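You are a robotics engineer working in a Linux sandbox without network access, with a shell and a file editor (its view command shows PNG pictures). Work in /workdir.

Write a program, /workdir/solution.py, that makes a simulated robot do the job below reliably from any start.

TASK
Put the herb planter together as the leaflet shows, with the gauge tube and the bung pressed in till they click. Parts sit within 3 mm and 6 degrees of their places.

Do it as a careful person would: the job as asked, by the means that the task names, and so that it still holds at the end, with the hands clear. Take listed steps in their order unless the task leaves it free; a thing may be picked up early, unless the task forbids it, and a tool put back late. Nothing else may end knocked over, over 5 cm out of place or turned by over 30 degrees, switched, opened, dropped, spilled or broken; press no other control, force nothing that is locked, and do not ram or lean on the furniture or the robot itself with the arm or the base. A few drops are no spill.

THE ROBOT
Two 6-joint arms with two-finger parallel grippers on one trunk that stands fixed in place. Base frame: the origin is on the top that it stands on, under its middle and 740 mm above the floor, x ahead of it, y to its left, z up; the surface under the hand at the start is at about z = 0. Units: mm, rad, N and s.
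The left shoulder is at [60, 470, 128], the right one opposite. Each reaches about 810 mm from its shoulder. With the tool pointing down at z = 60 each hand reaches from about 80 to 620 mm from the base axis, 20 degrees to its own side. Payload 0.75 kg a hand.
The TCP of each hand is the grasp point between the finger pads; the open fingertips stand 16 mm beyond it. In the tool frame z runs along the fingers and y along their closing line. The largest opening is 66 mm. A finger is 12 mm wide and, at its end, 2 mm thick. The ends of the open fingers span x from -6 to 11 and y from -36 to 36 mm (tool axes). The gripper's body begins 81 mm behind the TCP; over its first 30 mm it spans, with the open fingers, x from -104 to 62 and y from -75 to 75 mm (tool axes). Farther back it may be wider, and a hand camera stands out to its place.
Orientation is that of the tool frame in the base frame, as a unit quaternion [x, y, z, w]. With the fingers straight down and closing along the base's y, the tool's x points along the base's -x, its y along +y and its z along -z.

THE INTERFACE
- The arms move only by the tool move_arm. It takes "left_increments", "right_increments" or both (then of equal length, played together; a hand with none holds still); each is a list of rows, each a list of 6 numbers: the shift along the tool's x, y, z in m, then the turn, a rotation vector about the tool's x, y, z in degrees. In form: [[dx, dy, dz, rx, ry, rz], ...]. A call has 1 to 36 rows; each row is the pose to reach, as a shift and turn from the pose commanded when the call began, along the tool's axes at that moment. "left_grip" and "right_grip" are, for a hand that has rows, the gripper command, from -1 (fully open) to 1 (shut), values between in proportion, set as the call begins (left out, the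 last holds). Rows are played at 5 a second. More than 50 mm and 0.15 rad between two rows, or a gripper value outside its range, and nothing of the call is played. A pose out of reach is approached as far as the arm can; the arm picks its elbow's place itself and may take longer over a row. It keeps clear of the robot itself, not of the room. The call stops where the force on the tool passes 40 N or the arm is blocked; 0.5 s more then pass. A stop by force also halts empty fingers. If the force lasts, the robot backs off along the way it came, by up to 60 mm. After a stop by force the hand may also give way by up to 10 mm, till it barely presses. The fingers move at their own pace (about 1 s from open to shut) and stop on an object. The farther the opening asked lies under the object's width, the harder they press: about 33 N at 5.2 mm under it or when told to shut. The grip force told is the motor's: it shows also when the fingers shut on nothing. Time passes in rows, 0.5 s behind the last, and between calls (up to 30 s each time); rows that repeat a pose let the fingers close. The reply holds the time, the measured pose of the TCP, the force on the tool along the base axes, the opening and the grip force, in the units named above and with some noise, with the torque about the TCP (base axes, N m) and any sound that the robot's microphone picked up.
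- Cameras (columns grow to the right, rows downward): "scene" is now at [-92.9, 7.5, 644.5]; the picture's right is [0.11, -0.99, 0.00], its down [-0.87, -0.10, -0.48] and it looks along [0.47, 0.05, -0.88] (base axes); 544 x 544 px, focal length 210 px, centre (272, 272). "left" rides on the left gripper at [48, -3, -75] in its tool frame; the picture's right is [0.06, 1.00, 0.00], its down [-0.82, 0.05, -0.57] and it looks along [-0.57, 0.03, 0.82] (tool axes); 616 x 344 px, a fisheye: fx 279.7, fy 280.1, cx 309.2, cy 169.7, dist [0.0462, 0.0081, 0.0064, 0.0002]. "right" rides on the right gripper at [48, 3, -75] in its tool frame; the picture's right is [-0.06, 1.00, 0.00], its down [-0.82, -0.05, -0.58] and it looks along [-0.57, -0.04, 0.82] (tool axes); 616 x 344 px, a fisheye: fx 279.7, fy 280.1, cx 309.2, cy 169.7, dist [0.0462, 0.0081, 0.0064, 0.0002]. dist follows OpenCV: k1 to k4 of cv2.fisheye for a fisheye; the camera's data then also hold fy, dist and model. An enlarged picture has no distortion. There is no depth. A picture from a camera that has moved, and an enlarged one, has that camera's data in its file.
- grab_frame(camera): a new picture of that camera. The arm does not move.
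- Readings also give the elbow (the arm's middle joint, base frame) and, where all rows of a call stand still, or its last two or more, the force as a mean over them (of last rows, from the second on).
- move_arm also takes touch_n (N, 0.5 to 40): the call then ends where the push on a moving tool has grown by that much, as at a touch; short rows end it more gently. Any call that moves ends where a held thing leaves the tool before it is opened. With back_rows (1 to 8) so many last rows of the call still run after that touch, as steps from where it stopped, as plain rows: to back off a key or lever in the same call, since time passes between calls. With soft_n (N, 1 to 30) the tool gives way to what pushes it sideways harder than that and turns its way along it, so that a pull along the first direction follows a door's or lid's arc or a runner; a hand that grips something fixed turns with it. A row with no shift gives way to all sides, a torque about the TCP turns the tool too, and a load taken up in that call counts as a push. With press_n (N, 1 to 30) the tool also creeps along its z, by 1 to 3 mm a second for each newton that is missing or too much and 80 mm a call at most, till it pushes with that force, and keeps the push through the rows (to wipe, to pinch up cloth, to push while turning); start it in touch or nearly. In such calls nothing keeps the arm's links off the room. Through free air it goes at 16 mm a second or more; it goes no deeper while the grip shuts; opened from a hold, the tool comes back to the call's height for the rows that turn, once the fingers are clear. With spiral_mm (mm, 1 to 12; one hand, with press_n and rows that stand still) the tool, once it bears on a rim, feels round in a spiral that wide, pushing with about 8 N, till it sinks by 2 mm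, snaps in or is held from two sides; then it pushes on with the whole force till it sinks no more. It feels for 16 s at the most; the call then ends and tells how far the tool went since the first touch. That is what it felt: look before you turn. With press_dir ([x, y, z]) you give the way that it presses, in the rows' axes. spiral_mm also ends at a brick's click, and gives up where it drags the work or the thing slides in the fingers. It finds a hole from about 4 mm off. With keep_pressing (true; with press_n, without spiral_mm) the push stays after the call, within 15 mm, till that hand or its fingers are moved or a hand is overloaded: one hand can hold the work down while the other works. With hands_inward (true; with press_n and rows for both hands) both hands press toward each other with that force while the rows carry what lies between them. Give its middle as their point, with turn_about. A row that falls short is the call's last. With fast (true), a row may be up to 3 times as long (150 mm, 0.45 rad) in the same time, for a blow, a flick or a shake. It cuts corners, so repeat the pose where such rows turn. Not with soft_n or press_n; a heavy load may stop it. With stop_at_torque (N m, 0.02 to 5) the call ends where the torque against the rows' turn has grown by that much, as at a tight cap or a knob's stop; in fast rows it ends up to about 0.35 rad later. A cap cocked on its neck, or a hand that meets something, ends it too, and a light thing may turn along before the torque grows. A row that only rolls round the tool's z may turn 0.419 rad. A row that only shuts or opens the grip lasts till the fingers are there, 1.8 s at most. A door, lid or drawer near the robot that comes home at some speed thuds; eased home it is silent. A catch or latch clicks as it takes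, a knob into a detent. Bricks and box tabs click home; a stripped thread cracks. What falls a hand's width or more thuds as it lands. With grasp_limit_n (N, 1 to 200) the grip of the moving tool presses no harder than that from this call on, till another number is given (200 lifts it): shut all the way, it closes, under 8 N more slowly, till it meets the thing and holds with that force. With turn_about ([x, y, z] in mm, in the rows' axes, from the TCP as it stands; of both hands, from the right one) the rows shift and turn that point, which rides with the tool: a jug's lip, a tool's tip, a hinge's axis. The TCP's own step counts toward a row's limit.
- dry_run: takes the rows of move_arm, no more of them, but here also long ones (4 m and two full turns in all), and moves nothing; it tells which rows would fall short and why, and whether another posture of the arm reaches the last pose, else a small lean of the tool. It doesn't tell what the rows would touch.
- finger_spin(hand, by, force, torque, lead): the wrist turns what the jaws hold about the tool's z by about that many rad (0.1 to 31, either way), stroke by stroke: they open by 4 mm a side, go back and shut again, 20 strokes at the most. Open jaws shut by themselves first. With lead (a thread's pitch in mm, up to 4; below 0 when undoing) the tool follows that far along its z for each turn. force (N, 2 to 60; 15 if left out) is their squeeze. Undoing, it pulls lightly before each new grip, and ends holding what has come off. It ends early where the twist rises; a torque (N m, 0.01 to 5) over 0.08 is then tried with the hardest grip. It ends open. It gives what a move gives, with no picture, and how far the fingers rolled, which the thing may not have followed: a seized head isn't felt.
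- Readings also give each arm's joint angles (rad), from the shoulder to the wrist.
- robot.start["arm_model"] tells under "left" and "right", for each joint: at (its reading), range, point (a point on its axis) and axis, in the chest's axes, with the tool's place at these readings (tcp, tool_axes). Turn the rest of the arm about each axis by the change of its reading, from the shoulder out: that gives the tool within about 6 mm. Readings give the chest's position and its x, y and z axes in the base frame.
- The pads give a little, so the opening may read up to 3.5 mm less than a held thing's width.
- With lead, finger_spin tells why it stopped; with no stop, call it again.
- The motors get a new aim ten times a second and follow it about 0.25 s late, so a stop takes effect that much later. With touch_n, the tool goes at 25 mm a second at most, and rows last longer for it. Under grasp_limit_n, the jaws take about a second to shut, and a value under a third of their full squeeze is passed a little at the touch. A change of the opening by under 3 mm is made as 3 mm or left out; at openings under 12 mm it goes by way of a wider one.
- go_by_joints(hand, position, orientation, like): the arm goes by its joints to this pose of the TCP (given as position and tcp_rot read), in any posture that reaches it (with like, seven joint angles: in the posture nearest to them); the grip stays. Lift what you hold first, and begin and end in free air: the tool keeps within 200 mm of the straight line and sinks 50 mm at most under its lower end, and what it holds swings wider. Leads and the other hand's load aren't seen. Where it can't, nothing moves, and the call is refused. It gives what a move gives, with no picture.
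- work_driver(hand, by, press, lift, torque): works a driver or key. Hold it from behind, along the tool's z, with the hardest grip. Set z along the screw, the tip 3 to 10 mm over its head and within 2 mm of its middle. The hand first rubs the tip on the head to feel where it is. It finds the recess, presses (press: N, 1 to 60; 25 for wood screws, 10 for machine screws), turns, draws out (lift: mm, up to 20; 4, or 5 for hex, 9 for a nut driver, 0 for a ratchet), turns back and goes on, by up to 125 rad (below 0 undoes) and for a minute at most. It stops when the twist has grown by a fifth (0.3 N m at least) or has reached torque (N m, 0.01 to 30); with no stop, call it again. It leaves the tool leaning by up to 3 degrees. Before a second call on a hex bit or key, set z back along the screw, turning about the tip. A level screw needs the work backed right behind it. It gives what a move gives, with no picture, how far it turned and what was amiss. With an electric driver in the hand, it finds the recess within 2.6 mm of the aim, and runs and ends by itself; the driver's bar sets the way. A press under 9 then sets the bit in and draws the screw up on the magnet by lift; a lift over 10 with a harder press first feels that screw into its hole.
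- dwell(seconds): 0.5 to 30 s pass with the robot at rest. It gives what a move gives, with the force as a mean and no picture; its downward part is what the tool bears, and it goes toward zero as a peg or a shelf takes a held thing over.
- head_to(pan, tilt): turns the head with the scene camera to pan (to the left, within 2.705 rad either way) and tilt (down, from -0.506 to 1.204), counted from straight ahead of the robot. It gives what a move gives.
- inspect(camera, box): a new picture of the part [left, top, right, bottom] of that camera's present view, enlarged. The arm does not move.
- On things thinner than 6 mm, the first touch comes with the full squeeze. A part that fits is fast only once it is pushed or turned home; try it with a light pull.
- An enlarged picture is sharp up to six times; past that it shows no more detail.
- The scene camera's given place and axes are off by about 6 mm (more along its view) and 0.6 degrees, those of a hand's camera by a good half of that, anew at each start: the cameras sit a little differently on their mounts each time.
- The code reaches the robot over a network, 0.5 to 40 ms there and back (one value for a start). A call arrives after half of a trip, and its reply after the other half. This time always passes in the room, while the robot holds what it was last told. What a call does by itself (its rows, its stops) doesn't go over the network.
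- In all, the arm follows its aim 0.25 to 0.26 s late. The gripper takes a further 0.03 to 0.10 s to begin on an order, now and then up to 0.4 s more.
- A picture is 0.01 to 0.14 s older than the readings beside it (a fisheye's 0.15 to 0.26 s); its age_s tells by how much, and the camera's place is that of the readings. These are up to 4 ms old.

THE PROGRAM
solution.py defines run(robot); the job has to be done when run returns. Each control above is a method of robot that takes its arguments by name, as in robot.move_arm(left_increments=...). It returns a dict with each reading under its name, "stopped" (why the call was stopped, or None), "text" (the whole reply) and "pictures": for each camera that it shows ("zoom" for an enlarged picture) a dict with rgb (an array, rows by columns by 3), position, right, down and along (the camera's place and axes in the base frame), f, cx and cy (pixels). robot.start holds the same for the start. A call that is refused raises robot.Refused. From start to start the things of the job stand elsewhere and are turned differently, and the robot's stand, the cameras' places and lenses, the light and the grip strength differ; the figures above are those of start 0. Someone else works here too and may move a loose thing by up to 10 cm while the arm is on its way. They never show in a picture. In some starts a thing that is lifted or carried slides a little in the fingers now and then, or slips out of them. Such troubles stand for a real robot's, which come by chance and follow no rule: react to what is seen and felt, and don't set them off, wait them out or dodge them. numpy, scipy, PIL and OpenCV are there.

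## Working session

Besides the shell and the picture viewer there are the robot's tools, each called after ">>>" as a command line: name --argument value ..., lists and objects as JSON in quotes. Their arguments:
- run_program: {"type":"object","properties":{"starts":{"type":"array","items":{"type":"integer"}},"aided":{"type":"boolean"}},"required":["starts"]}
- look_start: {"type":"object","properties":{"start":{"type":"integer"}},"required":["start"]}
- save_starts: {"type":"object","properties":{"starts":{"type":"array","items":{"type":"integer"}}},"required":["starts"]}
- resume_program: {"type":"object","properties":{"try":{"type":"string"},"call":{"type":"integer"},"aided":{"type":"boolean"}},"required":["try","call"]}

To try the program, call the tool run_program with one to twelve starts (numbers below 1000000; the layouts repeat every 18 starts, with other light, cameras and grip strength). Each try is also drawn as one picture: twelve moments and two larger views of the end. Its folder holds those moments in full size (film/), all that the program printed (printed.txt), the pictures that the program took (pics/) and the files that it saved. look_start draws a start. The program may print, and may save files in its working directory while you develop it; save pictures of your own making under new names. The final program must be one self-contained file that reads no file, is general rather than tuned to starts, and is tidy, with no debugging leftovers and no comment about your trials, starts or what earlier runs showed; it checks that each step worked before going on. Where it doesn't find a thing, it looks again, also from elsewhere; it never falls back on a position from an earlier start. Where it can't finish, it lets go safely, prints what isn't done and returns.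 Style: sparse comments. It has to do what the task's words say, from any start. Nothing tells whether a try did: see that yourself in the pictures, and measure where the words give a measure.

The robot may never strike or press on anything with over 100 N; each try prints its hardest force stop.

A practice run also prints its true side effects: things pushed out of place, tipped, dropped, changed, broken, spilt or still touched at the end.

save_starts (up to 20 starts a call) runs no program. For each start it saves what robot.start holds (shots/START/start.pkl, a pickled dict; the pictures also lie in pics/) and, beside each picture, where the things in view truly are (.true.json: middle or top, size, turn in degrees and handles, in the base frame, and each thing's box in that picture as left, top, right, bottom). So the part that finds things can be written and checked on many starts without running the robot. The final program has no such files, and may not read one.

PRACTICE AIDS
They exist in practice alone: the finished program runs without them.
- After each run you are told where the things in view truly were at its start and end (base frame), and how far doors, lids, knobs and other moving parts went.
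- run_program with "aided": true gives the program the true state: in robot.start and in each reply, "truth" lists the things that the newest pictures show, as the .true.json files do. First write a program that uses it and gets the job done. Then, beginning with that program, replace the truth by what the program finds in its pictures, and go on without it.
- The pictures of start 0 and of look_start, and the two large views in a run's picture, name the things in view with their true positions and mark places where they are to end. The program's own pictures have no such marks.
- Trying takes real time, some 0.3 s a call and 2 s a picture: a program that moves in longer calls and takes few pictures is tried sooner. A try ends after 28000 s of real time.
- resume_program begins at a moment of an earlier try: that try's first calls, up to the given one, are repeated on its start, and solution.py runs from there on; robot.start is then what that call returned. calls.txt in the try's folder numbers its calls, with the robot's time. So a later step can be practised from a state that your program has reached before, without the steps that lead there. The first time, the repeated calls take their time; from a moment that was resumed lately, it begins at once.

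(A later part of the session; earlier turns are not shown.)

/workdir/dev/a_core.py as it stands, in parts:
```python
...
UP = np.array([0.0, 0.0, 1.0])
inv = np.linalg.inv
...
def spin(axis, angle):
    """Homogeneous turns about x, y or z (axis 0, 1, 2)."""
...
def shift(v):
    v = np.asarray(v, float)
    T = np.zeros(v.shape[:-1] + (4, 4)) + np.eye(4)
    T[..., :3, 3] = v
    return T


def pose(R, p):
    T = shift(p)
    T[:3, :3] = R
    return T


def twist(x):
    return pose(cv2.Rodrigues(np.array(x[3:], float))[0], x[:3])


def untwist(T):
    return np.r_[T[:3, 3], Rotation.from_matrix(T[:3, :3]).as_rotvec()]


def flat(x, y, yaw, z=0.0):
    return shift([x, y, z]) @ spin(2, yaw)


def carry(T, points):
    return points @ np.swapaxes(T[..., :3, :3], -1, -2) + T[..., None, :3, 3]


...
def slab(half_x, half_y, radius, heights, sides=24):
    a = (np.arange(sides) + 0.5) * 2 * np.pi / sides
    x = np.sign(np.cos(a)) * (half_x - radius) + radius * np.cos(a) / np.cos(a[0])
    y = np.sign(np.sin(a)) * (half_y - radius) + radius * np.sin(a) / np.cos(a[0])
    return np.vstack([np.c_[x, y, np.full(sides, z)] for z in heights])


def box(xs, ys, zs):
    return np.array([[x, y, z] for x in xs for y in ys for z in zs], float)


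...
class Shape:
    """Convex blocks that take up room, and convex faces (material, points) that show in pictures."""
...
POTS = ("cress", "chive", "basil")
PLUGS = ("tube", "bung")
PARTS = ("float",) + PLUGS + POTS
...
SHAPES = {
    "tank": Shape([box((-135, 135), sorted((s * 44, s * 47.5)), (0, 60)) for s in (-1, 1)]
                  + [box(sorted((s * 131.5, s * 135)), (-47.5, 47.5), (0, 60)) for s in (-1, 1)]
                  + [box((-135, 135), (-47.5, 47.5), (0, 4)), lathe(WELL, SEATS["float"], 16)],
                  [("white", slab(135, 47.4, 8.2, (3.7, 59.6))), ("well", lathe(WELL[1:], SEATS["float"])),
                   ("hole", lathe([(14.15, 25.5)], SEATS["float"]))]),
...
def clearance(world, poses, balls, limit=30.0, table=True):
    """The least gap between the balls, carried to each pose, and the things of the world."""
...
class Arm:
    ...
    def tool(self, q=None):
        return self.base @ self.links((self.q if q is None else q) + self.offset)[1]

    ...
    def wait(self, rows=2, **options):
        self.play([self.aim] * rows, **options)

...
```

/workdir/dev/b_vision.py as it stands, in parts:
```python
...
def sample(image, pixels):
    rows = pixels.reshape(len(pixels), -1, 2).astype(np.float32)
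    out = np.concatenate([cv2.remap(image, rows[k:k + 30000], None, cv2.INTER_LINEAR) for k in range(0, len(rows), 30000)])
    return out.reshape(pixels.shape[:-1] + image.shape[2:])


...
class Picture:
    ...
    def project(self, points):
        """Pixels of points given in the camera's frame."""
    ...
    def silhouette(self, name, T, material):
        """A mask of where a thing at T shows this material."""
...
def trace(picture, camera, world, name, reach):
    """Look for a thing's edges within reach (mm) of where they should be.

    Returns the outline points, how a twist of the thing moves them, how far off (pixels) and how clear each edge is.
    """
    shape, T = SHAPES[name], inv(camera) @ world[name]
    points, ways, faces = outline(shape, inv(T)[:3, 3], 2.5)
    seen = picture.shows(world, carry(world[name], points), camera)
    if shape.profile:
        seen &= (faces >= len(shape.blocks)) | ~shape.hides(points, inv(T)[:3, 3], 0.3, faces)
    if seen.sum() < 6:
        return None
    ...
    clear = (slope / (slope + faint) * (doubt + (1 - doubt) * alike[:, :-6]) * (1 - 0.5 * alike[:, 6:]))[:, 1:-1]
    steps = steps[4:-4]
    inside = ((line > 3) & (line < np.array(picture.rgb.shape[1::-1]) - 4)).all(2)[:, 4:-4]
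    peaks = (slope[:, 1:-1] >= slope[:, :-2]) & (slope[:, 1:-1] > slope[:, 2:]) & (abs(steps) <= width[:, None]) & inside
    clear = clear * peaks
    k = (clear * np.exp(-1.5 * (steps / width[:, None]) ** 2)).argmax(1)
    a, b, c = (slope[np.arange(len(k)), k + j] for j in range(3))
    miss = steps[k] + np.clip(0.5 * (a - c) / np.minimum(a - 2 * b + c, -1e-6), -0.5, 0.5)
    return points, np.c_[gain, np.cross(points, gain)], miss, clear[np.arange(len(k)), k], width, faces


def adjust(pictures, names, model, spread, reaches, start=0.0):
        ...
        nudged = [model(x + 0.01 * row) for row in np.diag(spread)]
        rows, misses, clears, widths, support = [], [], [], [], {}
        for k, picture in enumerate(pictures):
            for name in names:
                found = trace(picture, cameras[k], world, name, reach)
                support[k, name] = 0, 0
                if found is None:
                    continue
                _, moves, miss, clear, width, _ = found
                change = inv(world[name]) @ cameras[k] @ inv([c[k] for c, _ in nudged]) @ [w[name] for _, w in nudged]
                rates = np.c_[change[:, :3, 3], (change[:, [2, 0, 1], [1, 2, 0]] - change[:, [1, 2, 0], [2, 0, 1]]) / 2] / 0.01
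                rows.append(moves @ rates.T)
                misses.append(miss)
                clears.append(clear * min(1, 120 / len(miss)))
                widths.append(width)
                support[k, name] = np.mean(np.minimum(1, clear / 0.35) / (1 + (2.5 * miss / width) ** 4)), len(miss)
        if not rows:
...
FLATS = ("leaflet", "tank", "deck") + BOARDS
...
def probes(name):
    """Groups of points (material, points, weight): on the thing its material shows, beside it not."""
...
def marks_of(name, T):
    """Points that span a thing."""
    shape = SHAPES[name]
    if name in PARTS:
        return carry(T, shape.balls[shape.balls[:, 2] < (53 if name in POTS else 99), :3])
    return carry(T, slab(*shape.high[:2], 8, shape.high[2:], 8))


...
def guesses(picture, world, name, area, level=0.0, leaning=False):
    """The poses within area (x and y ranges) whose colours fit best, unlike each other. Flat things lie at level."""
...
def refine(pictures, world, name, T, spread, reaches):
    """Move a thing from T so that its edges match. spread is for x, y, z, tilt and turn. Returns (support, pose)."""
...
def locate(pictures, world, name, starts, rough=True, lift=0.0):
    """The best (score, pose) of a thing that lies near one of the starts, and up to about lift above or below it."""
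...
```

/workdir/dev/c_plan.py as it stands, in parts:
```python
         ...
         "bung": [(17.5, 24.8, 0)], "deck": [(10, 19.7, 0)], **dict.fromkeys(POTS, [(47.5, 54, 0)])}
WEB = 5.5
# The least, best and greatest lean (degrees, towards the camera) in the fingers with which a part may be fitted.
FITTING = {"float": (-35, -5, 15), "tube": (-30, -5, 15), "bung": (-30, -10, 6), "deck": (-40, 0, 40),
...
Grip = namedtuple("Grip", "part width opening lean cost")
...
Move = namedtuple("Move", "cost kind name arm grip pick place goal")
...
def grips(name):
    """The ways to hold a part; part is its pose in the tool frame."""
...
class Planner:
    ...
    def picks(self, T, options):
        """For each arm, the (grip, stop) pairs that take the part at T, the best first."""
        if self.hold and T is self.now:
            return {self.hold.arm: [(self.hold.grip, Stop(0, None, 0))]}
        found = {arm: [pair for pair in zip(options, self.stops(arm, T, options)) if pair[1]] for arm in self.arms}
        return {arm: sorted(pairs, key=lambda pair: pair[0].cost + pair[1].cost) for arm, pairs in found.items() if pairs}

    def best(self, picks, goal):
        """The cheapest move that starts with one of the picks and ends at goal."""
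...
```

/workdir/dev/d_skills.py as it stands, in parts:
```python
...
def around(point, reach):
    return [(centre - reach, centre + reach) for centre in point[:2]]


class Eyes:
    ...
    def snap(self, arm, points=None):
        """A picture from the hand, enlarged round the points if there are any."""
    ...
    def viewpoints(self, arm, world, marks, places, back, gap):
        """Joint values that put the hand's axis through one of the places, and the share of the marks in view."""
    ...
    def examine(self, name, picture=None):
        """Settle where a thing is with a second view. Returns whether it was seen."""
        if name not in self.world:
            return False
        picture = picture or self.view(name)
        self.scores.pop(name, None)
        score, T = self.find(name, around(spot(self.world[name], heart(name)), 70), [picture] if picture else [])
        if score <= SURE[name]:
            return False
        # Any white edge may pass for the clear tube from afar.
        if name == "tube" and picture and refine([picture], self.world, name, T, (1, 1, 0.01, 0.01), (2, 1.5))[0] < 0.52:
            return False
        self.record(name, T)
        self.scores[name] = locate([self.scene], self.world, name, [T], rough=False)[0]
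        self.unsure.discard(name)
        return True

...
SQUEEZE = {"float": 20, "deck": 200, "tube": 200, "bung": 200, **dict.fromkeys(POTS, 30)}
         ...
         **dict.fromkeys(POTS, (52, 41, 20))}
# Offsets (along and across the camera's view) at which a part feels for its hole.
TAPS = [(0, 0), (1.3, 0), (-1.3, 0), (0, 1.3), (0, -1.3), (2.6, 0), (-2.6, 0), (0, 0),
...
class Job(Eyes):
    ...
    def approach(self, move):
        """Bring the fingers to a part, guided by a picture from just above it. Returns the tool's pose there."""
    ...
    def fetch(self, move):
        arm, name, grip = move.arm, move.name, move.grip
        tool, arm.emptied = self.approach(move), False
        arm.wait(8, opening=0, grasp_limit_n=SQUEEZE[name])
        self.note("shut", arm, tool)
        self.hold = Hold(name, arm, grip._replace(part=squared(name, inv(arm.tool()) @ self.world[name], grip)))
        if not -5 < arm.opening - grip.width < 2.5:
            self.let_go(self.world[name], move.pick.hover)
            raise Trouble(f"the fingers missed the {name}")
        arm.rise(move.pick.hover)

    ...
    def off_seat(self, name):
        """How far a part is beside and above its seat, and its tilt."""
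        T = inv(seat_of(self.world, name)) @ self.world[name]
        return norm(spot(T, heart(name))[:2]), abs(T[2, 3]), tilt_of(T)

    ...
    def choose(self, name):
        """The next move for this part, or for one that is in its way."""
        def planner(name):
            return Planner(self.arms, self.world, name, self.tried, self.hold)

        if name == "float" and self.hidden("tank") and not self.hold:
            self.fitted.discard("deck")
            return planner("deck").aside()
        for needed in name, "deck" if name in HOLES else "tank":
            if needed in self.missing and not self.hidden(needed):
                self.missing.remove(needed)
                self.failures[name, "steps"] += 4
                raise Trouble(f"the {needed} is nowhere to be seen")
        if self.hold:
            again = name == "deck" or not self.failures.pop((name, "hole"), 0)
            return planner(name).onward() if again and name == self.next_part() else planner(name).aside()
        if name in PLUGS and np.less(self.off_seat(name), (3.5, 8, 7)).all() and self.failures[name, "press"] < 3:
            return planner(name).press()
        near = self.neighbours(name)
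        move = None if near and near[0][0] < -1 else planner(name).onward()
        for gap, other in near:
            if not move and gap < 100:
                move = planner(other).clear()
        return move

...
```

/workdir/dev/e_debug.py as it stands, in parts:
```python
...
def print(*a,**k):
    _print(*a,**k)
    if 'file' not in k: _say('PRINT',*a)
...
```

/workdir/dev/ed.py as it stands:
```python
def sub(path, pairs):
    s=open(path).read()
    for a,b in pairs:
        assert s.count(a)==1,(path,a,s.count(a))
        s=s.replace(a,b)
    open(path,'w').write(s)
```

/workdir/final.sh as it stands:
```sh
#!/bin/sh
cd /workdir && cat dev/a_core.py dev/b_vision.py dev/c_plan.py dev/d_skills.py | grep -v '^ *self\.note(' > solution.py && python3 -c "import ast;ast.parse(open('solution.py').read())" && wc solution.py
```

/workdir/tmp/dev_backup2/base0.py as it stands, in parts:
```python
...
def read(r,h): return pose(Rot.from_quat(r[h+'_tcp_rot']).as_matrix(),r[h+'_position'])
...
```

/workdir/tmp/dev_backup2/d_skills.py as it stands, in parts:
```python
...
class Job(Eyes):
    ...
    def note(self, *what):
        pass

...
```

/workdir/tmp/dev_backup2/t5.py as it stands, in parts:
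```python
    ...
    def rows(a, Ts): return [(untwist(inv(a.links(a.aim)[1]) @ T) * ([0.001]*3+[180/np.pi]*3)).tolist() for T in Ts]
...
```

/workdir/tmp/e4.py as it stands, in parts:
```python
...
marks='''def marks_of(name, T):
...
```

```bash
cd /workdir; awk 'length>120{print FILENAME":"FNR": "$0}' dev/a_core.py dev/b_vision.py dev/c_plan.py dev/d_skills.py | grep -v "self.note"
```

```text
dev/a_core.py:154:     return Shape([slab(half_x, half_y, 10, (0, 18), 8)], [("wood", slab(half_x, half_y, 10, z)) for z in ([18], [0, 18])])
dev/a_core.py:205:         left, right, thick = (np.interp(-z, (-16, 25, 50), row) for row in ((-1.7, -8.5, -16), (8.4, 15.5, 34), (2, 22, 34)))
dev/b_vision.py:49:     out = np.concatenate([cv2.remap(image, rows[k:k + 30000], None, cv2.INTER_LINEAR) for k in range(0, len(rows), 30000)])
dev/b_vision.py:128:         taken = sum((self.silhouette(name, world[name], SHAPES[name].faces[0][0]) for name in set(names) & set(world)), 0)
dev/b_vision.py:194:     peaks = (slope[:, 1:-1] >= slope[:, :-2]) & (slope[:, 1:-1] > slope[:, 2:]) & (abs(steps) <= width[:, None]) & inside
dev/b_vision.py:221:                 rates = np.c_[change[:, :3, 3], (change[:, [2, 0, 1], [1, 2, 0]] - change[:, [1, 2, 0], [2, 0, 1]]) / 2] / 0.01
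dev/b_vision.py:280:         outer = np.r_[box(np.linspace(-x, x, 6) * 0.9, (-y - 8, y + 8), [z]), box((-x - 8, x + 8), (-y / 2, 0, y / 2), [z])]
dev/b_vision.py:311:     return sum(weight / 255 * sample(picture.odds[material], picture.project(carry(T, points.astype(np.float32)))).mean(1)
dev/b_vision.py:381:         turns = (np.radians(np.arange(-126, -53, 4)) if name == "leaflet" else np.arange(60) * np.pi / 30 if name in FLATS
dev/c_plan.py:27:             found += [Grip(part @ spin(2, s * np.pi / 2) @ shift([-WEB, 0, 0]), width, 38, lean, abs(lean) / 10 + depth / 4)
dev/c_plan.py:125:         return {arm: sorted(pairs, key=lambda pair: pair[0].cost + pair[1].cost) for arm, pairs in found.items() if pairs}
dev/c_plan.py:134:             moves += [Move(grip.cost + pick.cost + place.cost + fitting * abs(grip.lean - ideal) / 10, "fit" if fitting else "put",
dev/c_plan.py:135:                            self.name, arm, grip, pick, place, goal) for (grip, pick), place in zip(pairs, places) if place]
dev/c_plan.py:142:         return min((grip.cost + stop.cost + 14 * (abs(grip.lean) > 68) for pairs in picks.values() for grip, stop in pairs),
dev/c_plan.py:213:         direct = self.best(self.picks(self.now, [grip for grip in grips(self.name) if low <= grip.lean <= high]), self.seat)
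dev/d_skills.py:56:         tools = (shift(places)[:, None] @ spin(2, np.arange(12) * np.pi / 6) @ pose(arm.tool()[:3, :3], 0 * UP)).reshape(-1, 4, 4)
dev/d_skills.py:75:         tiles = [self.robot.inspect(camera="scene", box=b.clip(0, 544).astype(int).tolist())["pictures"]["zoom"] for b in boxes]
dev/d_skills.py:111:         """Fit the scene camera and both arms' errors to the tank, the deck and the boards. Returns whether that held."""
dev/d_skills.py:132:             places = self.rng.uniform([60, -30, 130], [400, 280, 190], (500, 3)) * [1, arm.side, 1] + marks.mean(0) * [0, 1, 0]
dev/d_skills.py:177:             merit, leaning = locate([first], self.world, name, guesses(first, self.world, name, area, leaning=True), lift=6)
dev/d_skills.py:180:                 merit, leaning = locate(pictures, self.world, name, shift(np.outer(range(-40, 41, 8), ray)) @ leaning, lift=6)
dev/d_skills.py:271:         if name == "tube" and picture and refine([picture], self.world, name, T, (1, 1, 0.01, 0.01), (2, 1.5))[0] < 0.52:
dev/d_skills.py:343:         support, seen = refine([picture], self.world, name, T, (3, 0.5, 0.01, 0.04 if name in PARTS else 0.02), (5, 3, 2, 1.5, 1.5))
dev/d_skills.py:432:         picture = self.snap(arm, np.r_[marks_of(name, self.world[name]), marks_of(name, goal)[:8]] if name in PARTS else None)
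dev/d_skills.py:436:         part = grip.part @ twist(untwist(inv(tool @ grip.part) @ seen) * np.interp(slid, (0, 0.1, 1.5, 3), (0, 0.5, 0.5, 1)))
dev/d_skills.py:452:             starts = [T @ flat(x, 0, 0) for x in (0, *range(-96, 97, 12))] + guesses(scene, self.world, base, around(T[:, 3], 120))
dev/d_skills.py:540:             if not np.less(self.off_seat(name), {"float": (7, 7, 10), "deck": (120, 3.5, 1.2)}.get(name, (4, 3, 5))).all():
dev/d_skills.py:552:         return sorted((min(clearance({name: T}, self.world[other], SHAPES[other].balls, 100, table=False) for T in poses), other)
```

```bash
cd /workdir; cp -r dev bak/dev_pre_wrap; cat > tmp/e9.py <<'EOF'
import sys; sys.path.insert(0,'dev')
from ed import sub
sub('dev/a_core.py',[
('''    return Shape([slab(half_x, half_y, 10, (0, 18), 8)], [("wood", slab(half_x, half_y, 10, z)) for z in ([18], [0, 18])])''',
'''    faces = [("wood", slab(half_x, half_y, 10, heights)) for heights in ([18], [0, 18])]
    return Shape([slab(half_x, half_y, 10, (0, 18), 8)], faces)'''),
('''        left, right, thick = (np.interp(-z, (-16, 25, 50), row) for row in ((-1.7, -8.5, -16), (8.4, 15.5, 34), (2, 22, 34)))''',
'''        left, right, thick = (np.interp(-z, (-16, 25, 50), row)
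                              for row in ((-1.7, -8.5, -16), (8.4, 15.5, 34), (2, 22, 34)))'''),
])
sub('dev/b_vision.py',[
('''    out = np.concatenate([cv2.remap(image, rows[k:k + 30000], None, cv2.INTER_LINEAR) for k in range(0, len(rows), 30000)])
    return out.reshape(''','''    parts = [cv2.remap(image, rows[k:k + 30000], None, cv2.INTER_LINEAR) for k in range(0, len(rows), 30000)]
    return np.concatenate(parts).reshape('''),
('''        taken = sum((self.silhouette(name, world[name], SHAPES[name].faces[0][0]) for name in set(names) & set(world)), 0)''',
'''        taken = sum(self.silhouette(name, world[name], SHAPES[name].faces[0][0]) for name in set(names) & set(world))'''),
('''    peaks = (slope[:, 1:-1] >= slope[:, :-2]) & (slope[:, 1:-1] > slope[:, 2:]) & (abs(steps) <= width[:, None]) & inside
    clear = clear * peaks
''','''    peaks = (slope[:, 1:-1] >= slope[:, :-2]) & (slope[:, 1:-1] > slope[:, 2:])
    clear = clear * (peaks & inside & (abs(steps) <= width[:, None]))
'''),
('''                rates = np.c_[change[:, :3, 3], (change[:, [2, 0, 1], [1, 2, 0]] - change[:, [1, 2, 0], [2, 0, 1]]) / 2] / 0.01
                rows.append(moves @ rates.T)
''','''                turn = (change[:, [2, 0, 1], [1, 2, 0]] - change[:, [1, 2, 0], [2, 0, 1]]) / 2
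                rows.append(moves @ np.c_[change[:, :3, 3], turn].T / 0.01)
'''),
('''        outer = np.r_[box(np.linspace(-x, x, 6) * 0.9, (-y - 8, y + 8), [z]), box((-x - 8, x + 8), (-y / 2, 0, y / 2), [z])]''',
'''        outer = np.r_[box(np.linspace(-x, x, 6) * 0.9, (-y - 8, y + 8), [z]),
                      box((-x - 8, x + 8), (-y / 2, 0, y / 2), [z])]'''),
('''    return sum(weight / 255 * sample(picture.odds[material], picture.project(carry(T, points.astype(np.float32)))).mean(1)
               for material, points, weight in probes(name))''',
'''    return sum(weight * sample(picture.odds[material], picture.project(carry(T, points.astype(np.float32)))).mean(1)
               for material, points, weight in probes(name)) / 255'''),
('''        turns = (np.radians(np.arange(-126, -53, 4)) if name == "leaflet" else np.arange(60) * np.pi / 30 if name in FLATS
                 else np.arange(32) * np.pi / 16 if tilt % 180 else [0])
''','''        turns = np.radians(np.arange(-126, -53, 4) if name == "leaflet" else np.arange(0, 360, 6) if name in FLATS
                           else np.arange(0, 360, 11.25) if tilt % 180 else [0])
'''),
('''    return points, np.c_[gain, np.cross(points, gain)], miss, clear[np.arange(len(k)), k], width, faces''',
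'''    return np.c_[gain, np.cross(points, gain)], miss, clear[np.arange(len(k)), k], width'''),
('''    Returns the outline points, how a twist of the thing moves them, how far off (pixels) and how clear each edge is.''',
'''    Returns, for each edge point: how a twist of the thing moves it, its miss, its clearness and its reach in pixels.'''),
("_, moves, miss, clear, width, _ = found","moves, miss, clear, width = found"),
])
sub('dev/c_plan.py',[
('''            found += [Grip(part @ spin(2, s * np.pi / 2) @ shift([-WEB, 0, 0]), width, 38, lean, abs(lean) / 10 + depth / 4)
                      for s in (-1, 1) if abs(lean) <= 40]
''','''            found += [Grip(part @ spin(2, turn) @ shift([-WEB, 0, 0]), width, 38, lean, abs(lean) / 10 + depth / 4)
                      for turn in (-np.pi / 2, np.pi / 2) if abs(lean) <= 40]
'''),
('''        return {arm: sorted(pairs, key=lambda pair: pair[0].cost + pair[1].cost) for arm, pairs in found.items() if pairs}''',
'''        return {arm: sorted(pairs, key=lambda pair: pair[0].cost + pair[1].cost)
                for arm, pairs in found.items() if pairs}'''),
('''            moves += [Move(grip.cost + pick.cost + place.cost + fitting * abs(grip.lean - ideal) / 10, "fit" if fitting else "put",
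                           self.name, arm, grip, pick, place, goal) for (grip, pick), place in zip(pairs, places) if place]''',
'''            moves += [Move(grip.cost + pick.cost + place.cost + fitting * abs(grip.lean - ideal) / 10,
                           "fit" if fitting else "put", self.name, arm, grip, pick, place, goal)
                      for (grip, pick), place in zip(pairs, places) if place]'''),
('''        return min((grip.cost + stop.cost + 14 * (abs(grip.lean) > 68) for pairs in picks.values() for grip, stop in pairs),
                   default=np.inf)''','''        return min((grip.cost + stop.cost + 14 * (abs(grip.lean) > 68)
                    for pairs in picks.values() for grip, stop in pairs), default=np.inf)'''),
('''        direct = self.best(self.picks(self.now, [grip for grip in grips(self.name) if low <= grip.lean <= high]), self.seat)''',
'''        options = [grip for grip in grips(self.name) if low <= grip.lean <= high]
        direct = self.best(self.picks(self.now, options), self.seat)'''),
("WEB = 5.5\n","# The deck is held by the web between two pot holes, this far from its middle.\nWEB = 5.5\n"),
])
sub('dev/d_skills.py',[
('''        tools = (shift(places)[:, None] @ spin(2, np.arange(12) * np.pi / 6) @ pose(arm.tool()[:3, :3], 0 * UP)).reshape(-1, 4, 4)
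''','''        turns = spin(2, np.arange(12) * np.pi / 6) @ pose(arm.tool()[:3, :3], 0 * UP)
        tools = (shift(places)[:, None] @ turns).reshape(-1, 4, 4)
'''),
('''        tiles = [self.robot.inspect(camera="scene", box=b.clip(0, 544).astype(int).tolist())["pictures"]["zoom"] for b in boxes]''',
'''        tiles = [self.robot.inspect(camera="scene", box=b.clip(0, 544).astype(int).tolist())["pictures"]["zoom"]
                 for b in boxes]'''),
('''"""Fit the scene camera and both arms' errors to the tank, the deck and the boards. Returns whether that held."""''',
'''"""Fit the cameras' and the arms' errors to the tank, the deck and the boards. Returns whether that held."""'''),
('''            places = self.rng.uniform([60, -30, 130], [400, 280, 190], (500, 3)) * [1, arm.side, 1] + marks.mean(0) * [0, 1, 0]
            q, share = self.viewpoints(arm, room, marks, places, 0, 25)
''','''            places = self.rng.uniform([60, -30, 130], [400, 280, 190], (500, 3)) * [1, arm.side, 1]
            q, share = self.viewpoints(arm, room, marks, places + marks.mean(0) * [0, 1, 0], 0, 25)
'''),
('''            merit, leaning = locate([first], self.world, name, guesses(first, self.world, name, area, leaning=True), lift=6)
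''','''            found = guesses(first, self.world, name, area, leaning=True)
            merit, leaning = locate([first], self.world, name, found, lift=6)
'''),
('''                merit, leaning = locate(pictures, self.world, name, shift(np.outer(range(-40, 41, 8), ray)) @ leaning, lift=6)
''','''                found = shift(np.outer(range(-40, 41, 8), ray)) @ leaning
                merit, leaning = locate(pictures, self.world, name, found, lift=6)
'''),
('''        # Any white edge may pass for the clear tube from afar.
        if name == "tube" and picture and refine([picture], self.world, name, T, (1, 1, 0.01, 0.01), (2, 1.5))[0] < 0.52:
            return False
''','''        # From afar any white edge may pass for the clear tube, so the close view has to bear it out alone.
        if name == "tube" and picture:
            if refine([picture], self.world, name, T, (1, 1, 0.01, 0.01), (2, 1.5))[0] < 0.52:
                return False
'''),
('''        support, seen = refine([picture], self.world, name, T, (3, 0.5, 0.01, 0.04 if name in PARTS else 0.02), (5, 3, 2, 1.5, 1.5))
''','''        spread = 3, 0.5, 0.01, 0.04 if name in PARTS else 0.02
        support, seen = refine([picture], self.world, name, T, spread, (5, 3, 2, 1.5, 1.5))
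'''),
('''        picture = self.snap(arm, np.r_[marks_of(name, self.world[name]), marks_of(name, goal)[:8]] if name in PARTS else None)
''','''        marks = np.r_[marks_of(name, self.world[name]), marks_of(name, goal)[:8]]
        picture = self.snap(arm, marks if name in PARTS else None)
'''),
('''        part = grip.part @ twist(untwist(inv(tool @ grip.part) @ seen) * np.interp(slid, (0, 0.1, 1.5, 3), (0, 0.5, 0.5, 1)))
''','''        trust = np.interp(slid, (0, 0.1, 1.5, 3), (0, 0.5, 0.5, 1))
        part = grip.part @ twist(trust * untwist(inv(tool @ grip.part) @ seen))
'''),
('''            starts = [T @ flat(x, 0, 0) for x in (0, *range(-96, 97, 12))] + guesses(scene, self.world, base, around(T[:, 3], 120))
''','''            starts = [T @ flat(x, 0, 0) for x in (0, *range(-96, 97, 12))]
            starts += guesses(scene, self.world, base, around(T[:, 3], 120))
'''),
('''            if not np.less(self.off_seat(name), {"float": (7, 7, 10), "deck": (120, 3.5, 1.2)}.get(name, (4, 3, 5))).all():
''','''            if not np.less(self.off_seat(name), SEATED[name]).all():
'''),
('''        if name in PLUGS and np.less(self.off_seat(name), (3.5, 8, 7)).all() and''','''        if name in PLUGS and np.less(self.off_seat(name), SEATED[name]).all() and'''),
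('''# Offsets (along''','''# How far beside and above its seat, and how tilted, a part may look while it stands in its place.
SEATED = {"float": (7, 7, 10), "deck": (120, 3.5, 1.2), **dict.fromkeys(PLUGS, (3.5, 8, 7)),
          **dict.fromkeys(POTS, (4, 3, 5))}
# Offsets (along'''),
('''        return sorted((min(clearance({name: T}, self.world[other], SHAPES[other].balls, 100, table=False) for T in poses), other)
                      for other in others)''','''        return sorted((min(clearance({name: T}, self.world[other], SHAPES[other].balls, 100, table=False)
                           for T in poses), other) for other in others)'''),
('''        tool, arm.emptied = self.approach(move), False
        arm.wait(8, opening=0, grasp_limit_n=SQUEEZE[name])
        self.note("shut", arm, tool)
''','''        self.approach(move)
        arm.emptied = False
        arm.wait(8, opening=0, grasp_limit_n=SQUEEZE[name])
'''),
])
EOF
python3 tmp/e9.py; ./final.sh; awk 'length>120{print FNR": "$0}' solution.py; grep -n "failures" solution.py
```

```text
 1765 11391 89733 solution.py
1448:        self.tried, self.failures, self.alarms = [], Counter(), {}
1522:        if arm.clicks > clicks or self.failures[name, "press"] and (arm.tool() - tool)[2, 3] < 1.5:
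1632:        on_rim = name == "deck" and self.failures[name, "hole"] and 0 < (arm.tool() - tool)[2, 3] < 12
1635:            self.failures[name, "hole"] += 1
1684:                self.failures[name, "steps"] += 4
1687:            again = name == "deck" or not self.failures.pop((name, "hole"), 0)
1689:        if name in PLUGS and np.less(self.off_seat(name), SEATED[name]).all() and self.failures[name, "press"] < 3:
1717:        self.failures[name, "steps"] += 1
1718:        if self.failures[name, "steps"] > 14:
1723:            self.failures[name, "steps"] += 3
1730:            self.failures[name, move.kind] += 1
```

```bash
cd /workdir && wc -l solution.py && python3 -c "import ast;ast.parse(open('solution.py').read());print('ok')" && cat final.sh && sed -n 1,200p solution.py
```

```text
1765 solution.py
ok
#!/bin/sh
cd /workdir && cat dev/a_core.py dev/b_vision.py dev/c_plan.py dev/d_skills.py | grep -v '^ *self\.note(' > solution.py && python3 -c "import ast;ast.parse(open('solution.py').read())" && wc solution.py
"""Assemble the herb planter: float, deck, gauge tube, bung, then the three seedlings."""
import copy
import re
from collections import Counter, namedtuple
from contextlib import suppress
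from functools import cache
from itertools import product

import cv2
import numpy as np
from scipy.spatial import ConvexHull
from scipy.spatial.transform import Rotation

UP = np.array([0.0, 0.0, 1.0])
inv = np.linalg.inv
norm = np.linalg.norm


class Trouble(Exception):
    """A step went wrong; the job goes on from a fresh look."""


# ---------------------------------------------------------------- geometry

def unit(v):
    return v / (norm(v, axis=-1, keepdims=True) + 1e-12)


def spin(axis, angle):
    """Homogeneous turns about x, y or z (axis 0, 1, 2)."""
    angle = np.asarray(angle, float)
    i, j = (axis + 1) % 3, (axis + 2) % 3
    T = np.zeros(angle.shape + (4, 4))
    T[..., axis, axis] = T[..., 3, 3] = 1
    T[..., i, i] = T[..., j, j] = np.cos(angle)
    T[..., j, i] = np.sin(angle)
    T[..., i, j] = -T[..., j, i]
    return T


def shift(v):
    v = np.asarray(v, float)
    T = np.zeros(v.shape[:-1] + (4, 4)) + np.eye(4)
    T[..., :3, 3] = v
    return T


def pose(R, p):
    T = shift(p)
    T[:3, :3] = R
    return T


def twist(x):
    return pose(cv2.Rodrigues(np.array(x[3:], float))[0], x[:3])


def untwist(T):
    return np.r_[T[:3, 3], Rotation.from_matrix(T[:3, :3]).as_rotvec()]


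def flat(x, y, yaw, z=0.0):
    return shift([x, y, z]) @ spin(2, yaw)


def carry(T, points):
    return points @ np.swapaxes(T[..., :3, :3], -1, -2) + T[..., None, :3, 3]


def spot(T, point):
    return T[:3, :3] @ point + T[:3, 3]


def yaw_of(T):
    return np.arctan2(T[1, 0], T[0, 0])


def tilt_of(T):
    return np.degrees(np.arccos(np.clip(T[..., 2, 2], -1, 1)))


def lathe(profile, centre=(0, 0), sides=48):
    a = np.arange(sides) * 2 * np.pi / sides
    return np.vstack([np.c_[centre[0] + r * np.cos(a), centre[1] + r * np.sin(a), np.full(sides, z)]
                      for r, z in profile])


def slab(half_x, half_y, radius, heights, sides=24):
    a = (np.arange(sides) + 0.5) * 2 * np.pi / sides
    x = np.sign(np.cos(a)) * (half_x - radius) + radius * np.cos(a) / np.cos(a[0])
    y = np.sign(np.sin(a)) * (half_y - radius) + radius * np.sin(a) / np.cos(a[0])
    return np.vstack([np.c_[x, y, np.full(sides, z)] for z in heights])


def box(xs, ys, zs):
    return np.array([[x, y, z] for x in xs for y in ys for z in zs], float)


def planes(points):
    return np.unique(ConvexHull(points).equations.round(4), axis=0)


# ---------------------------------------------------------------- shapes

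class Shape:
    """Convex blocks that take up room, and convex faces (material, points) that show in pictures."""

    def __init__(self, blocks, faces=(), profile=None):
        self.blocks = [planes(b) for b in blocks]
        self.faces = list(faces)
        self.profile = profile
        corners = np.vstack(blocks)
        self.low, self.high = corners.min(0), corners.max(0)
        self.middle = (self.low + self.high) / 2
        self.balls = None
        if profile:
            rings = [(np.interp(z, *np.transpose(p)[::-1]), z) for _, p in profile
                     for z in np.linspace(p[0][1], p[-1][1], 2 + int(p[-1][1] - p[0][1]) // 15)]
            self.balls = np.c_[lathe(rings, sides=8), np.zeros(8 * len(rings))]

    def distance(self, points, limit):
        out = np.full(len(points), float(limit), np.float32)
        near = np.flatnonzero(((points > self.low - limit) & (points < self.high + limit)).all(1))
        for block in self.blocks if len(near) else ():
            gaps = block[:, :3].astype(np.float32) @ points[near].T + block[:, 3:].astype(np.float32)
            out[near] = np.minimum(out[near], gaps.max(0))
        return out

    def hides(self, points, eye, margin, own=-1):
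        """Which points lie behind a block other than their own."""
        hidden = np.zeros(len(points), bool)
        for index, block in enumerate(self.blocks):
            start = points @ block[:, :3].T + block[:, 3] - margin
            end = block[:, :3] @ eye + block[:, 3] - margin
            cut = start / np.where(abs(start - end) < 1e-9, 1e-9, start - end)
            enter = np.where(start > 0, np.where(end > 0, 2, cut), 0).max(1)
            leave = np.where((start <= 0) & (end > 0), cut, 1).min(1)
            hidden |= (enter < leave) & (own != index)
        return hidden


def turned(*profile):
    return Shape([lathe(p, sides=16) for _, p in profile], [(m, lathe(p)) for m, p in profile], profile)


def pot(colour):
    shape = turned((colour, [(18, 0), (23.2, 40)]), (colour, [(27, 40), (27, 52.2)]),
                   ("leaf", [(12, 52.2), (18, 70), (16, 90)]))
    shape.faces += (colour, lathe([(27, 52.2)])), ("hole", lathe([(23.8, 52.2)]))
    return shape


def board(half_x, half_y):
    faces = [("wood", slab(half_x, half_y, 10, heights)) for heights in ([18], [0, 18])]
    return Shape([slab(half_x, half_y, 10, (0, 18), 8)], faces)


def fingers(opening):
    """The two jaws in the tool frame."""
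    def jaw(side, sections):
        return np.vstack([box(xs, [side * (opening / 2 + t) for t in ts], [z]) for z, xs, ts in sections])
    tips = [(16, (-1.7, 8.4), (0, 2)), (-25, (-8.5, 15.5), (0, 22))]
    roots = [tips[1], (-50, (-16, 34), (0, 34)), (-80, (-20, 34), (0, 34))]
    return Shape([jaw(side, part) for side in (-1, 1) for part in (tips, roots)])


POTS = ("cress", "chive", "basil")
PLUGS = ("tube", "bung")
PARTS = ("float",) + PLUGS + POTS
DECK_TOP, DECK_SEAT = 13.0, 53.1
HOLES = {"tube": (105, 20, 11.05), "bung": (105, -22, 9.05),
         "cress": (38, 0, 23.3), "chive": (-27, 0, 23.3), "basil": (-92, 0, 23.3)}
# Where the foot of each part belongs, in the tank's frame.
SEATS = {"deck": (0, 0, DECK_SEAT), "float": (105, 20, 4), "tube": (105, 20, 58), "bung": (105, -22, 57),
         "cress": (38, 0, 26.1), "chive": (-27, 0, 26.1), "basil": (-92, 0, 26.1)}
WELL = [(16.3, 4), (16.3, 25.5)]
SHAPES = {
    "tank": Shape([box((-135, 135), sorted((s * 44, s * 47.5)), (0, 60)) for s in (-1, 1)]
                  + [box(sorted((s * 131.5, s * 135)), (-47.5, 47.5), (0, 60)) for s in (-1, 1)]
                  + [box((-135, 135), (-47.5, 47.5), (0, 4)), lathe(WELL, SEATS["float"], 16)],
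                  [("white", slab(135, 47.4, 8.2, (3.7, 59.6))), ("well", lathe(WELL[1:], SEATS["float"])),
                   ("hole", lathe([(14.15, 25.5)], SEATS["float"]))]),
    "deck": Shape([slab(135, 47.5, 8.5, (0, DECK_TOP), 8)],
                  [("deck", slab(135, 47.5, 8.5, [DECK_TOP]))]
                  + [("hole", lathe([(r, DECK_TOP)], (x, y))) for x, y, r in HOLES.values()]),
    "float": turned(("white", [(11, 0), (12.45, 2.2), (12.45, 28.8), (11, 30.4)]), ("red", [(2.4, 30.4), (2.4, 72.2)]),
                    ("red", [(5.9, 72.2), (5.9, 84), (3.2, 89)])),
    "tube": turned(("glass", [(9.2, 0), (11, 2), (11, 8.2)]), ("white", [(14.4, 8.2), (14.4, 13.2)]),
                   ("glass", [(11, 13.2), (11, 60.2)]), ("white", [(11.1, 60.2), (11.1, 63.7), (10, 65.1)])),
    "bung": turned(("green", [(7.5, 0), (8.9, 2), (8.9, 9.1)]), ("green", [(12.4, 9.1), (12.4, 21.7), (11.1, 22.9)])),
    "cress": pot("yellow"), "chive": pot("blue"), "basil": pot("orange"),
    "gauge board": board(37.5, 100), "seedling board": board(42.5, 115),
    "leaflet": Shape([np.r_[box((-210, 210), (-97, 97), [0]), box((-210, 210), (-1, 1), [265])]],
                     [("white", np.r_[box((-210, 210), [-96], [1]), box((-210, 210), [0], [265])])]),
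    "clutter": Shape([box((0, 560), (-400, 400), (0, 90))]),
    "stand": Shape([lathe([(52, 0), (52, 15)], sides=12),
                    np.r_[lathe([(26, 0)], sides=8), lathe([(26, 560)], (-90, 0), 8)]]),
    "shoulders": Shape([lathe([(113, 0), (113, 84)], (60, s * 470), 16) for s in (-1, 1)]),
}
```

>>> run_program --starts '[60,61,62,63,64,65]'

```text
start 60: the program ran to its end; ended at 930 s after 682 calls; force stops 0; side effects: none; picture: runs/024_start60/film.png
truly, at the start (base frame, mm): planter tank middle [130.0, -85.0, 30.0], turned -93.0 degrees; planter deck middle [257.0, -74.0, 7.0], turned -88.0 degrees; basil seedling middle [149.0, 103.0, 62.0], turned 110.0 degrees; chive seedling middle [268.0, 140.0, 62.0], turned -90.0 degrees; cress seedling middle [94.0, 230.0, 27.0], turned -41.0 degrees; level float middle [265.0, -201.0, 16.0], turned -138.0 degrees; gauge tube middle [185.0, -295.0, 43.0], turned -90.0 degrees; filler bung middle [58.0, -306.0, 13.0], turned 94.0 degrees; planter leaflet middle [434.0, -67.0, 133.0], turned -87.0 degrees; seedling board middle [185.0, 140.0, 9.0], turned -90.0 degrees; gauge board middle [185.0, -295.0, 9.0], turned -90.0 degrees
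truly, at the end (base frame, mm): planter tank middle [130.0, -84.0, 30.0], turned -93.0 degrees; planter deck middle [130.0, -84.0, 60.0], turned -93.0 degrees; basil seedling middle [135.0, 8.0, 70.0], turned -7.0 degrees; chive seedling middle [131.0, -57.0, 70.0], turned 138.0 degrees; cress seedling middle [128.0, -121.0, 70.0], turned 116.0 degrees; level float middle [144.0, -190.0, 49.0], turned -71.0 degrees; gauge tube middle [144.0, -190.0, 91.0], turned 178.0 degrees; filler bung middle [102.0, -188.0, 69.0], turned 30.0 degrees; gauge board middle [185.0, -295.0, 9.0], turned -90.0 degrees; seedling board middle [185.0, 140.0, 9.0], turned -90.0 degrees
the left arm: stopped in row 7 (left hand): the held thing left the tool; the commanded pose is now the measured one
the planter is put together

start 61: the program ran to its end; ended at 800 s after 600 calls; force stops 0; side effects: none; picture: runs/024_start61/film.png
truly, at the start (base frame, mm): planter tank middle [225.0, -13.0, 30.0], turned -87.0 degrees; planter deck middle [350.0, -30.0, 7.0], turned -88.0 degrees; basil seedling middle [285.0, 190.0, 62.0], turned -90.0 degrees; chive seedling middle [353.0, 282.0, 27.0], turned 0.0 degrees; cress seedling middle [173.0, 214.0, 62.0], turned 77.0 degrees; level float middle [340.0, -208.0, 63.0], turned -61.0 degrees; gauge tube middle [285.0, -245.0, 43.0], turned -90.0 degrees; filler bung middle [248.0, -309.0, 12.0], turned -180.0 degrees; seedling board middle [285.0, 190.0, 9.0], turned -90.0 degrees; planter leaflet middle [541.0, -141.0, 133.0], turned -93.0 degrees; gauge board middle [285.0, -245.0, 9.0], turned -90.0 degrees
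truly, at the end (base frame, mm): planter tank middle [225.0, -15.0, 30.0], turned -87.0 degrees; planter deck middle [225.0, -15.0, 60.0], turned -87.0 degrees; basil seedling middle [220.0, 77.0, 70.0], turned -26.0 degrees; chive seedling middle [224.0, 12.0, 70.0], turned -92.0 degrees; cress seedling middle [227.0, -53.0, 70.0], turned 145.0 degrees; level float middle [250.0, -120.0, 49.0], turned 149.0 degrees; gauge tube middle [251.0, -119.0, 91.0], turned 117.0 degrees; filler bung middle [209.0, -121.0, 69.0], turned 172.0 degrees; gauge board middle [285.0, -245.0, 9.0], turned -90.0 degrees; seedling board middle [285.0, 190.0, 9.0], turned -90.0 degrees
the planter is put together

start 62: the program ran to its end; ended at 817 s after 634 calls; force stops 0; side effects: none; picture: runs/024_start62/film.png
truly, at the start (base frame, mm): planter tank middle [227.0, -32.0, 30.0], turned -92.0 degrees; planter deck middle [376.0, -31.0, 7.0], turned -95.0 degrees; basil seedling middle [280.0, 181.0, 62.0], turned 93.0 degrees; chive seedling middle [422.0, 299.0, 27.0], turned -52.0 degrees; cress seedling middle [191.0, 177.0, 62.0], turned 24.0 degrees; level float middle [136.0, -225.0, 12.0], turned 86.0 degrees; gauge tube middle [303.0, -249.0, 43.0], turned -91.0 degrees; filler bung middle [395.0, -186.0, 12.0], turned 177.0 degrees; gauge board middle [303.0, -249.0, 9.0], turned -91.0 degrees; seedling board middle [304.0, 189.0, 9.0], turned -84.0 degrees; planter leaflet middle [556.0, -33.0, 133.0], turned -93.0 degrees
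truly, at the end (base frame, mm): planter tank middle [227.0, -32.0, 30.0], turned -92.0 degrees; planter deck middle [227.0, -32.0, 60.0], turned -92.0 degrees; basil seedling middle [230.0, 60.0, 70.0], turned -179.0 degrees; chive seedling middle [227.0, -6.0, 70.0], turned -123.0 degrees; cress seedling middle [225.0, -71.0, 70.0], turned -109.0 degrees; level float middle [243.0, -137.0, 49.0], turned 140.0 degrees; gauge tube middle [242.0, -138.0, 91.0], turned -114.0 degrees; filler bung middle [200.0, -136.0, 69.0], turned -87.0 degrees; gauge board middle [303.0, -249.0, 9.0], turned -91.0 degrees; seedling board middle [304.0, 189.0, 9.0], turned -84.0 degrees
the planter is put together

start 63: the program ran to its end; ended at 839 s after 618 calls; force stops 0; side effects: none; picture: runs/024_start63/film.png
truly, at the start (base frame, mm): planter tank middle [217.0, -29.0, 30.0], turned -89.0 degrees; planter deck middle [377.0, -31.0, 7.0], turned -89.0 degrees; basil seedling middle [321.0, 156.0, 62.0], turned -20.0 degrees; chive seedling middle [407.0, 312.0, 27.0], turned 71.0 degrees; cress seedling middle [226.0, 171.0, 62.0], turned 53.0 degrees; level float middle [363.0, -157.0, 16.0], turned 3.0 degrees; gauge tube middle [198.0, -180.0, 13.0], turned 91.0 degrees; filler bung middle [215.0, -245.0, 21.0], turned -90.0 degrees; gauge board middle [285.0, -245.0, 9.0], turned -90.0 degrees; seedling board middle [283.0, 190.0, 9.0], turned -102.0 degrees; planter leaflet middle [562.0, 48.0, 133.0], turned -89.0 degrees
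truly, at the end (base frame, mm): planter tank middle [218.0, -30.0, 30.0], turned -89.0 degrees; planter deck middle [217.0, -31.0, 60.0], turned -89.0 degrees; basil seedling middle [215.0, 61.0, 70.0], turned 24.0 degrees; chive seedling middle [217.0, -4.0, 70.0], turned -30.0 degrees; cress seedling middle [218.0, -69.0, 70.0], turned 144.0 degrees; level float middle [240.0, -134.0, 49.0], turned 61.0 degrees; gauge tube middle [239.0, -135.0, 91.0], turned -177.0 degrees; filler bung middle [197.0, -136.0, 69.0], turned -6.0 degrees; gauge board middle [285.0, -245.0, 9.0], turned -90.0 degrees; seedling board middle [283.0, 190.0, 9.0], turned -102.0 degrees
the planter is put together

start 64: the program ran to its end; ended at 843 s after 633 calls; force stops 0; side effects: none; picture: runs/024_start64/film.png
truly, at the start (base frame, mm): planter tank middle [166.0, 79.0, 30.0], turned -89.0 degrees; planter deck middle [291.0, 83.0, 7.0], turned -89.0 degrees; basil seedling middle [336.0, 384.0, 27.0], turned -19.0 degrees; chive seedling middle [407.0, 203.0, 27.0], turned 111.0 degrees; cress seedling middle [152.0, 290.0, 62.0], turned -90.0 degrees; level float middle [161.0, -86.0, 45.0], turned 55.0 degrees; gauge tube middle [235.0, -145.0, 43.0], turned -90.0 degrees; filler bung middle [108.0, -161.0, 12.0], turned 92.0 degrees; seedling board middle [235.0, 290.0, 9.0], turned -90.0 degrees; gauge board middle [235.0, -145.0, 9.0], turned -90.0 degrees
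truly, at the end (base frame, mm): planter tank middle [166.0, 78.0, 30.0], turned -89.0 degrees; planter deck middle [167.0, 77.0, 60.0], turned -89.0 degrees; basil seedling middle [164.0, 169.0, 70.0], turned 100.0 degrees; chive seedling middle [166.0, 103.0, 70.0], turned 144.0 degrees; cress seedling middle [167.0, 39.0, 70.0], turned 20.0 degrees; level float middle [189.0, -26.0, 49.0], turned -11.0 degrees; gauge tube middle [189.0, -27.0, 91.0], turned -113.0 degrees; filler bung middle [147.0, -28.0, 69.0], turned -4.0 degrees; seedling board middle [235.0, 290.0, 9.0], turned -90.0 degrees; gauge board middle [235.0, -145.0, 9.0], turned -90.0 degrees
the deck is not where it was
the planter is put together

start 65: the program ran to its end; ended at 762 s after 601 calls; force stops 0; side effects: none; picture: runs/024_start65/film.png
truly, at the start (base frame, mm): planter tank middle [162.0, 20.0, 30.0], turned -79.0 degrees; planter deck middle [324.0, 13.0, 7.0], turned -89.0 degrees; basil seedling middle [263.0, 279.0, 62.0], turned 20.0 degrees; chive seedling middle [325.0, 110.0, 33.0], turned 163.0 degrees; cress seedling middle [145.0, 261.0, 62.0], turned -54.0 degrees; level float middle [236.0, -229.0, 63.0], turned 86.0 degrees; gauge tube middle [185.0, -262.0, 13.0], turned -89.0 degrees; filler bung middle [165.0, -195.0, 21.0], turned -90.0 degrees; planter leaflet middle [492.0, 31.0, 133.0], turned -89.0 degrees; gauge board middle [235.0, -195.0, 9.0], turned -90.0 degrees; seedling board middle [235.0, 240.0, 9.0], turned -90.0 degrees
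truly, at the end (base frame, mm): planter tank middle [162.0, 20.0, 30.0], turned -79.0 degrees; planter deck middle [163.0, 20.0, 60.0], turned -79.0 degrees; basil seedling middle [146.0, 110.0, 70.0], turned -147.0 degrees; chive seedling middle [158.0, 46.0, 70.0], turned 82.0 degrees; cress seedling middle [171.0, -18.0, 70.0], turned 3.0 degrees; level float middle [202.0, -79.0, 49.0], turned 73.0 degrees; gauge tube middle [202.0, -80.0, 91.0], turned -66.0 degrees; filler bung middle [161.0, -88.0, 69.0], turned -56.0 degrees; seedling board middle [235.0, 240.0, 9.0], turned -90.0 degrees; gauge board middle [235.0, -195.0, 9.0], turned -90.0 degrees
the planter is put together
```

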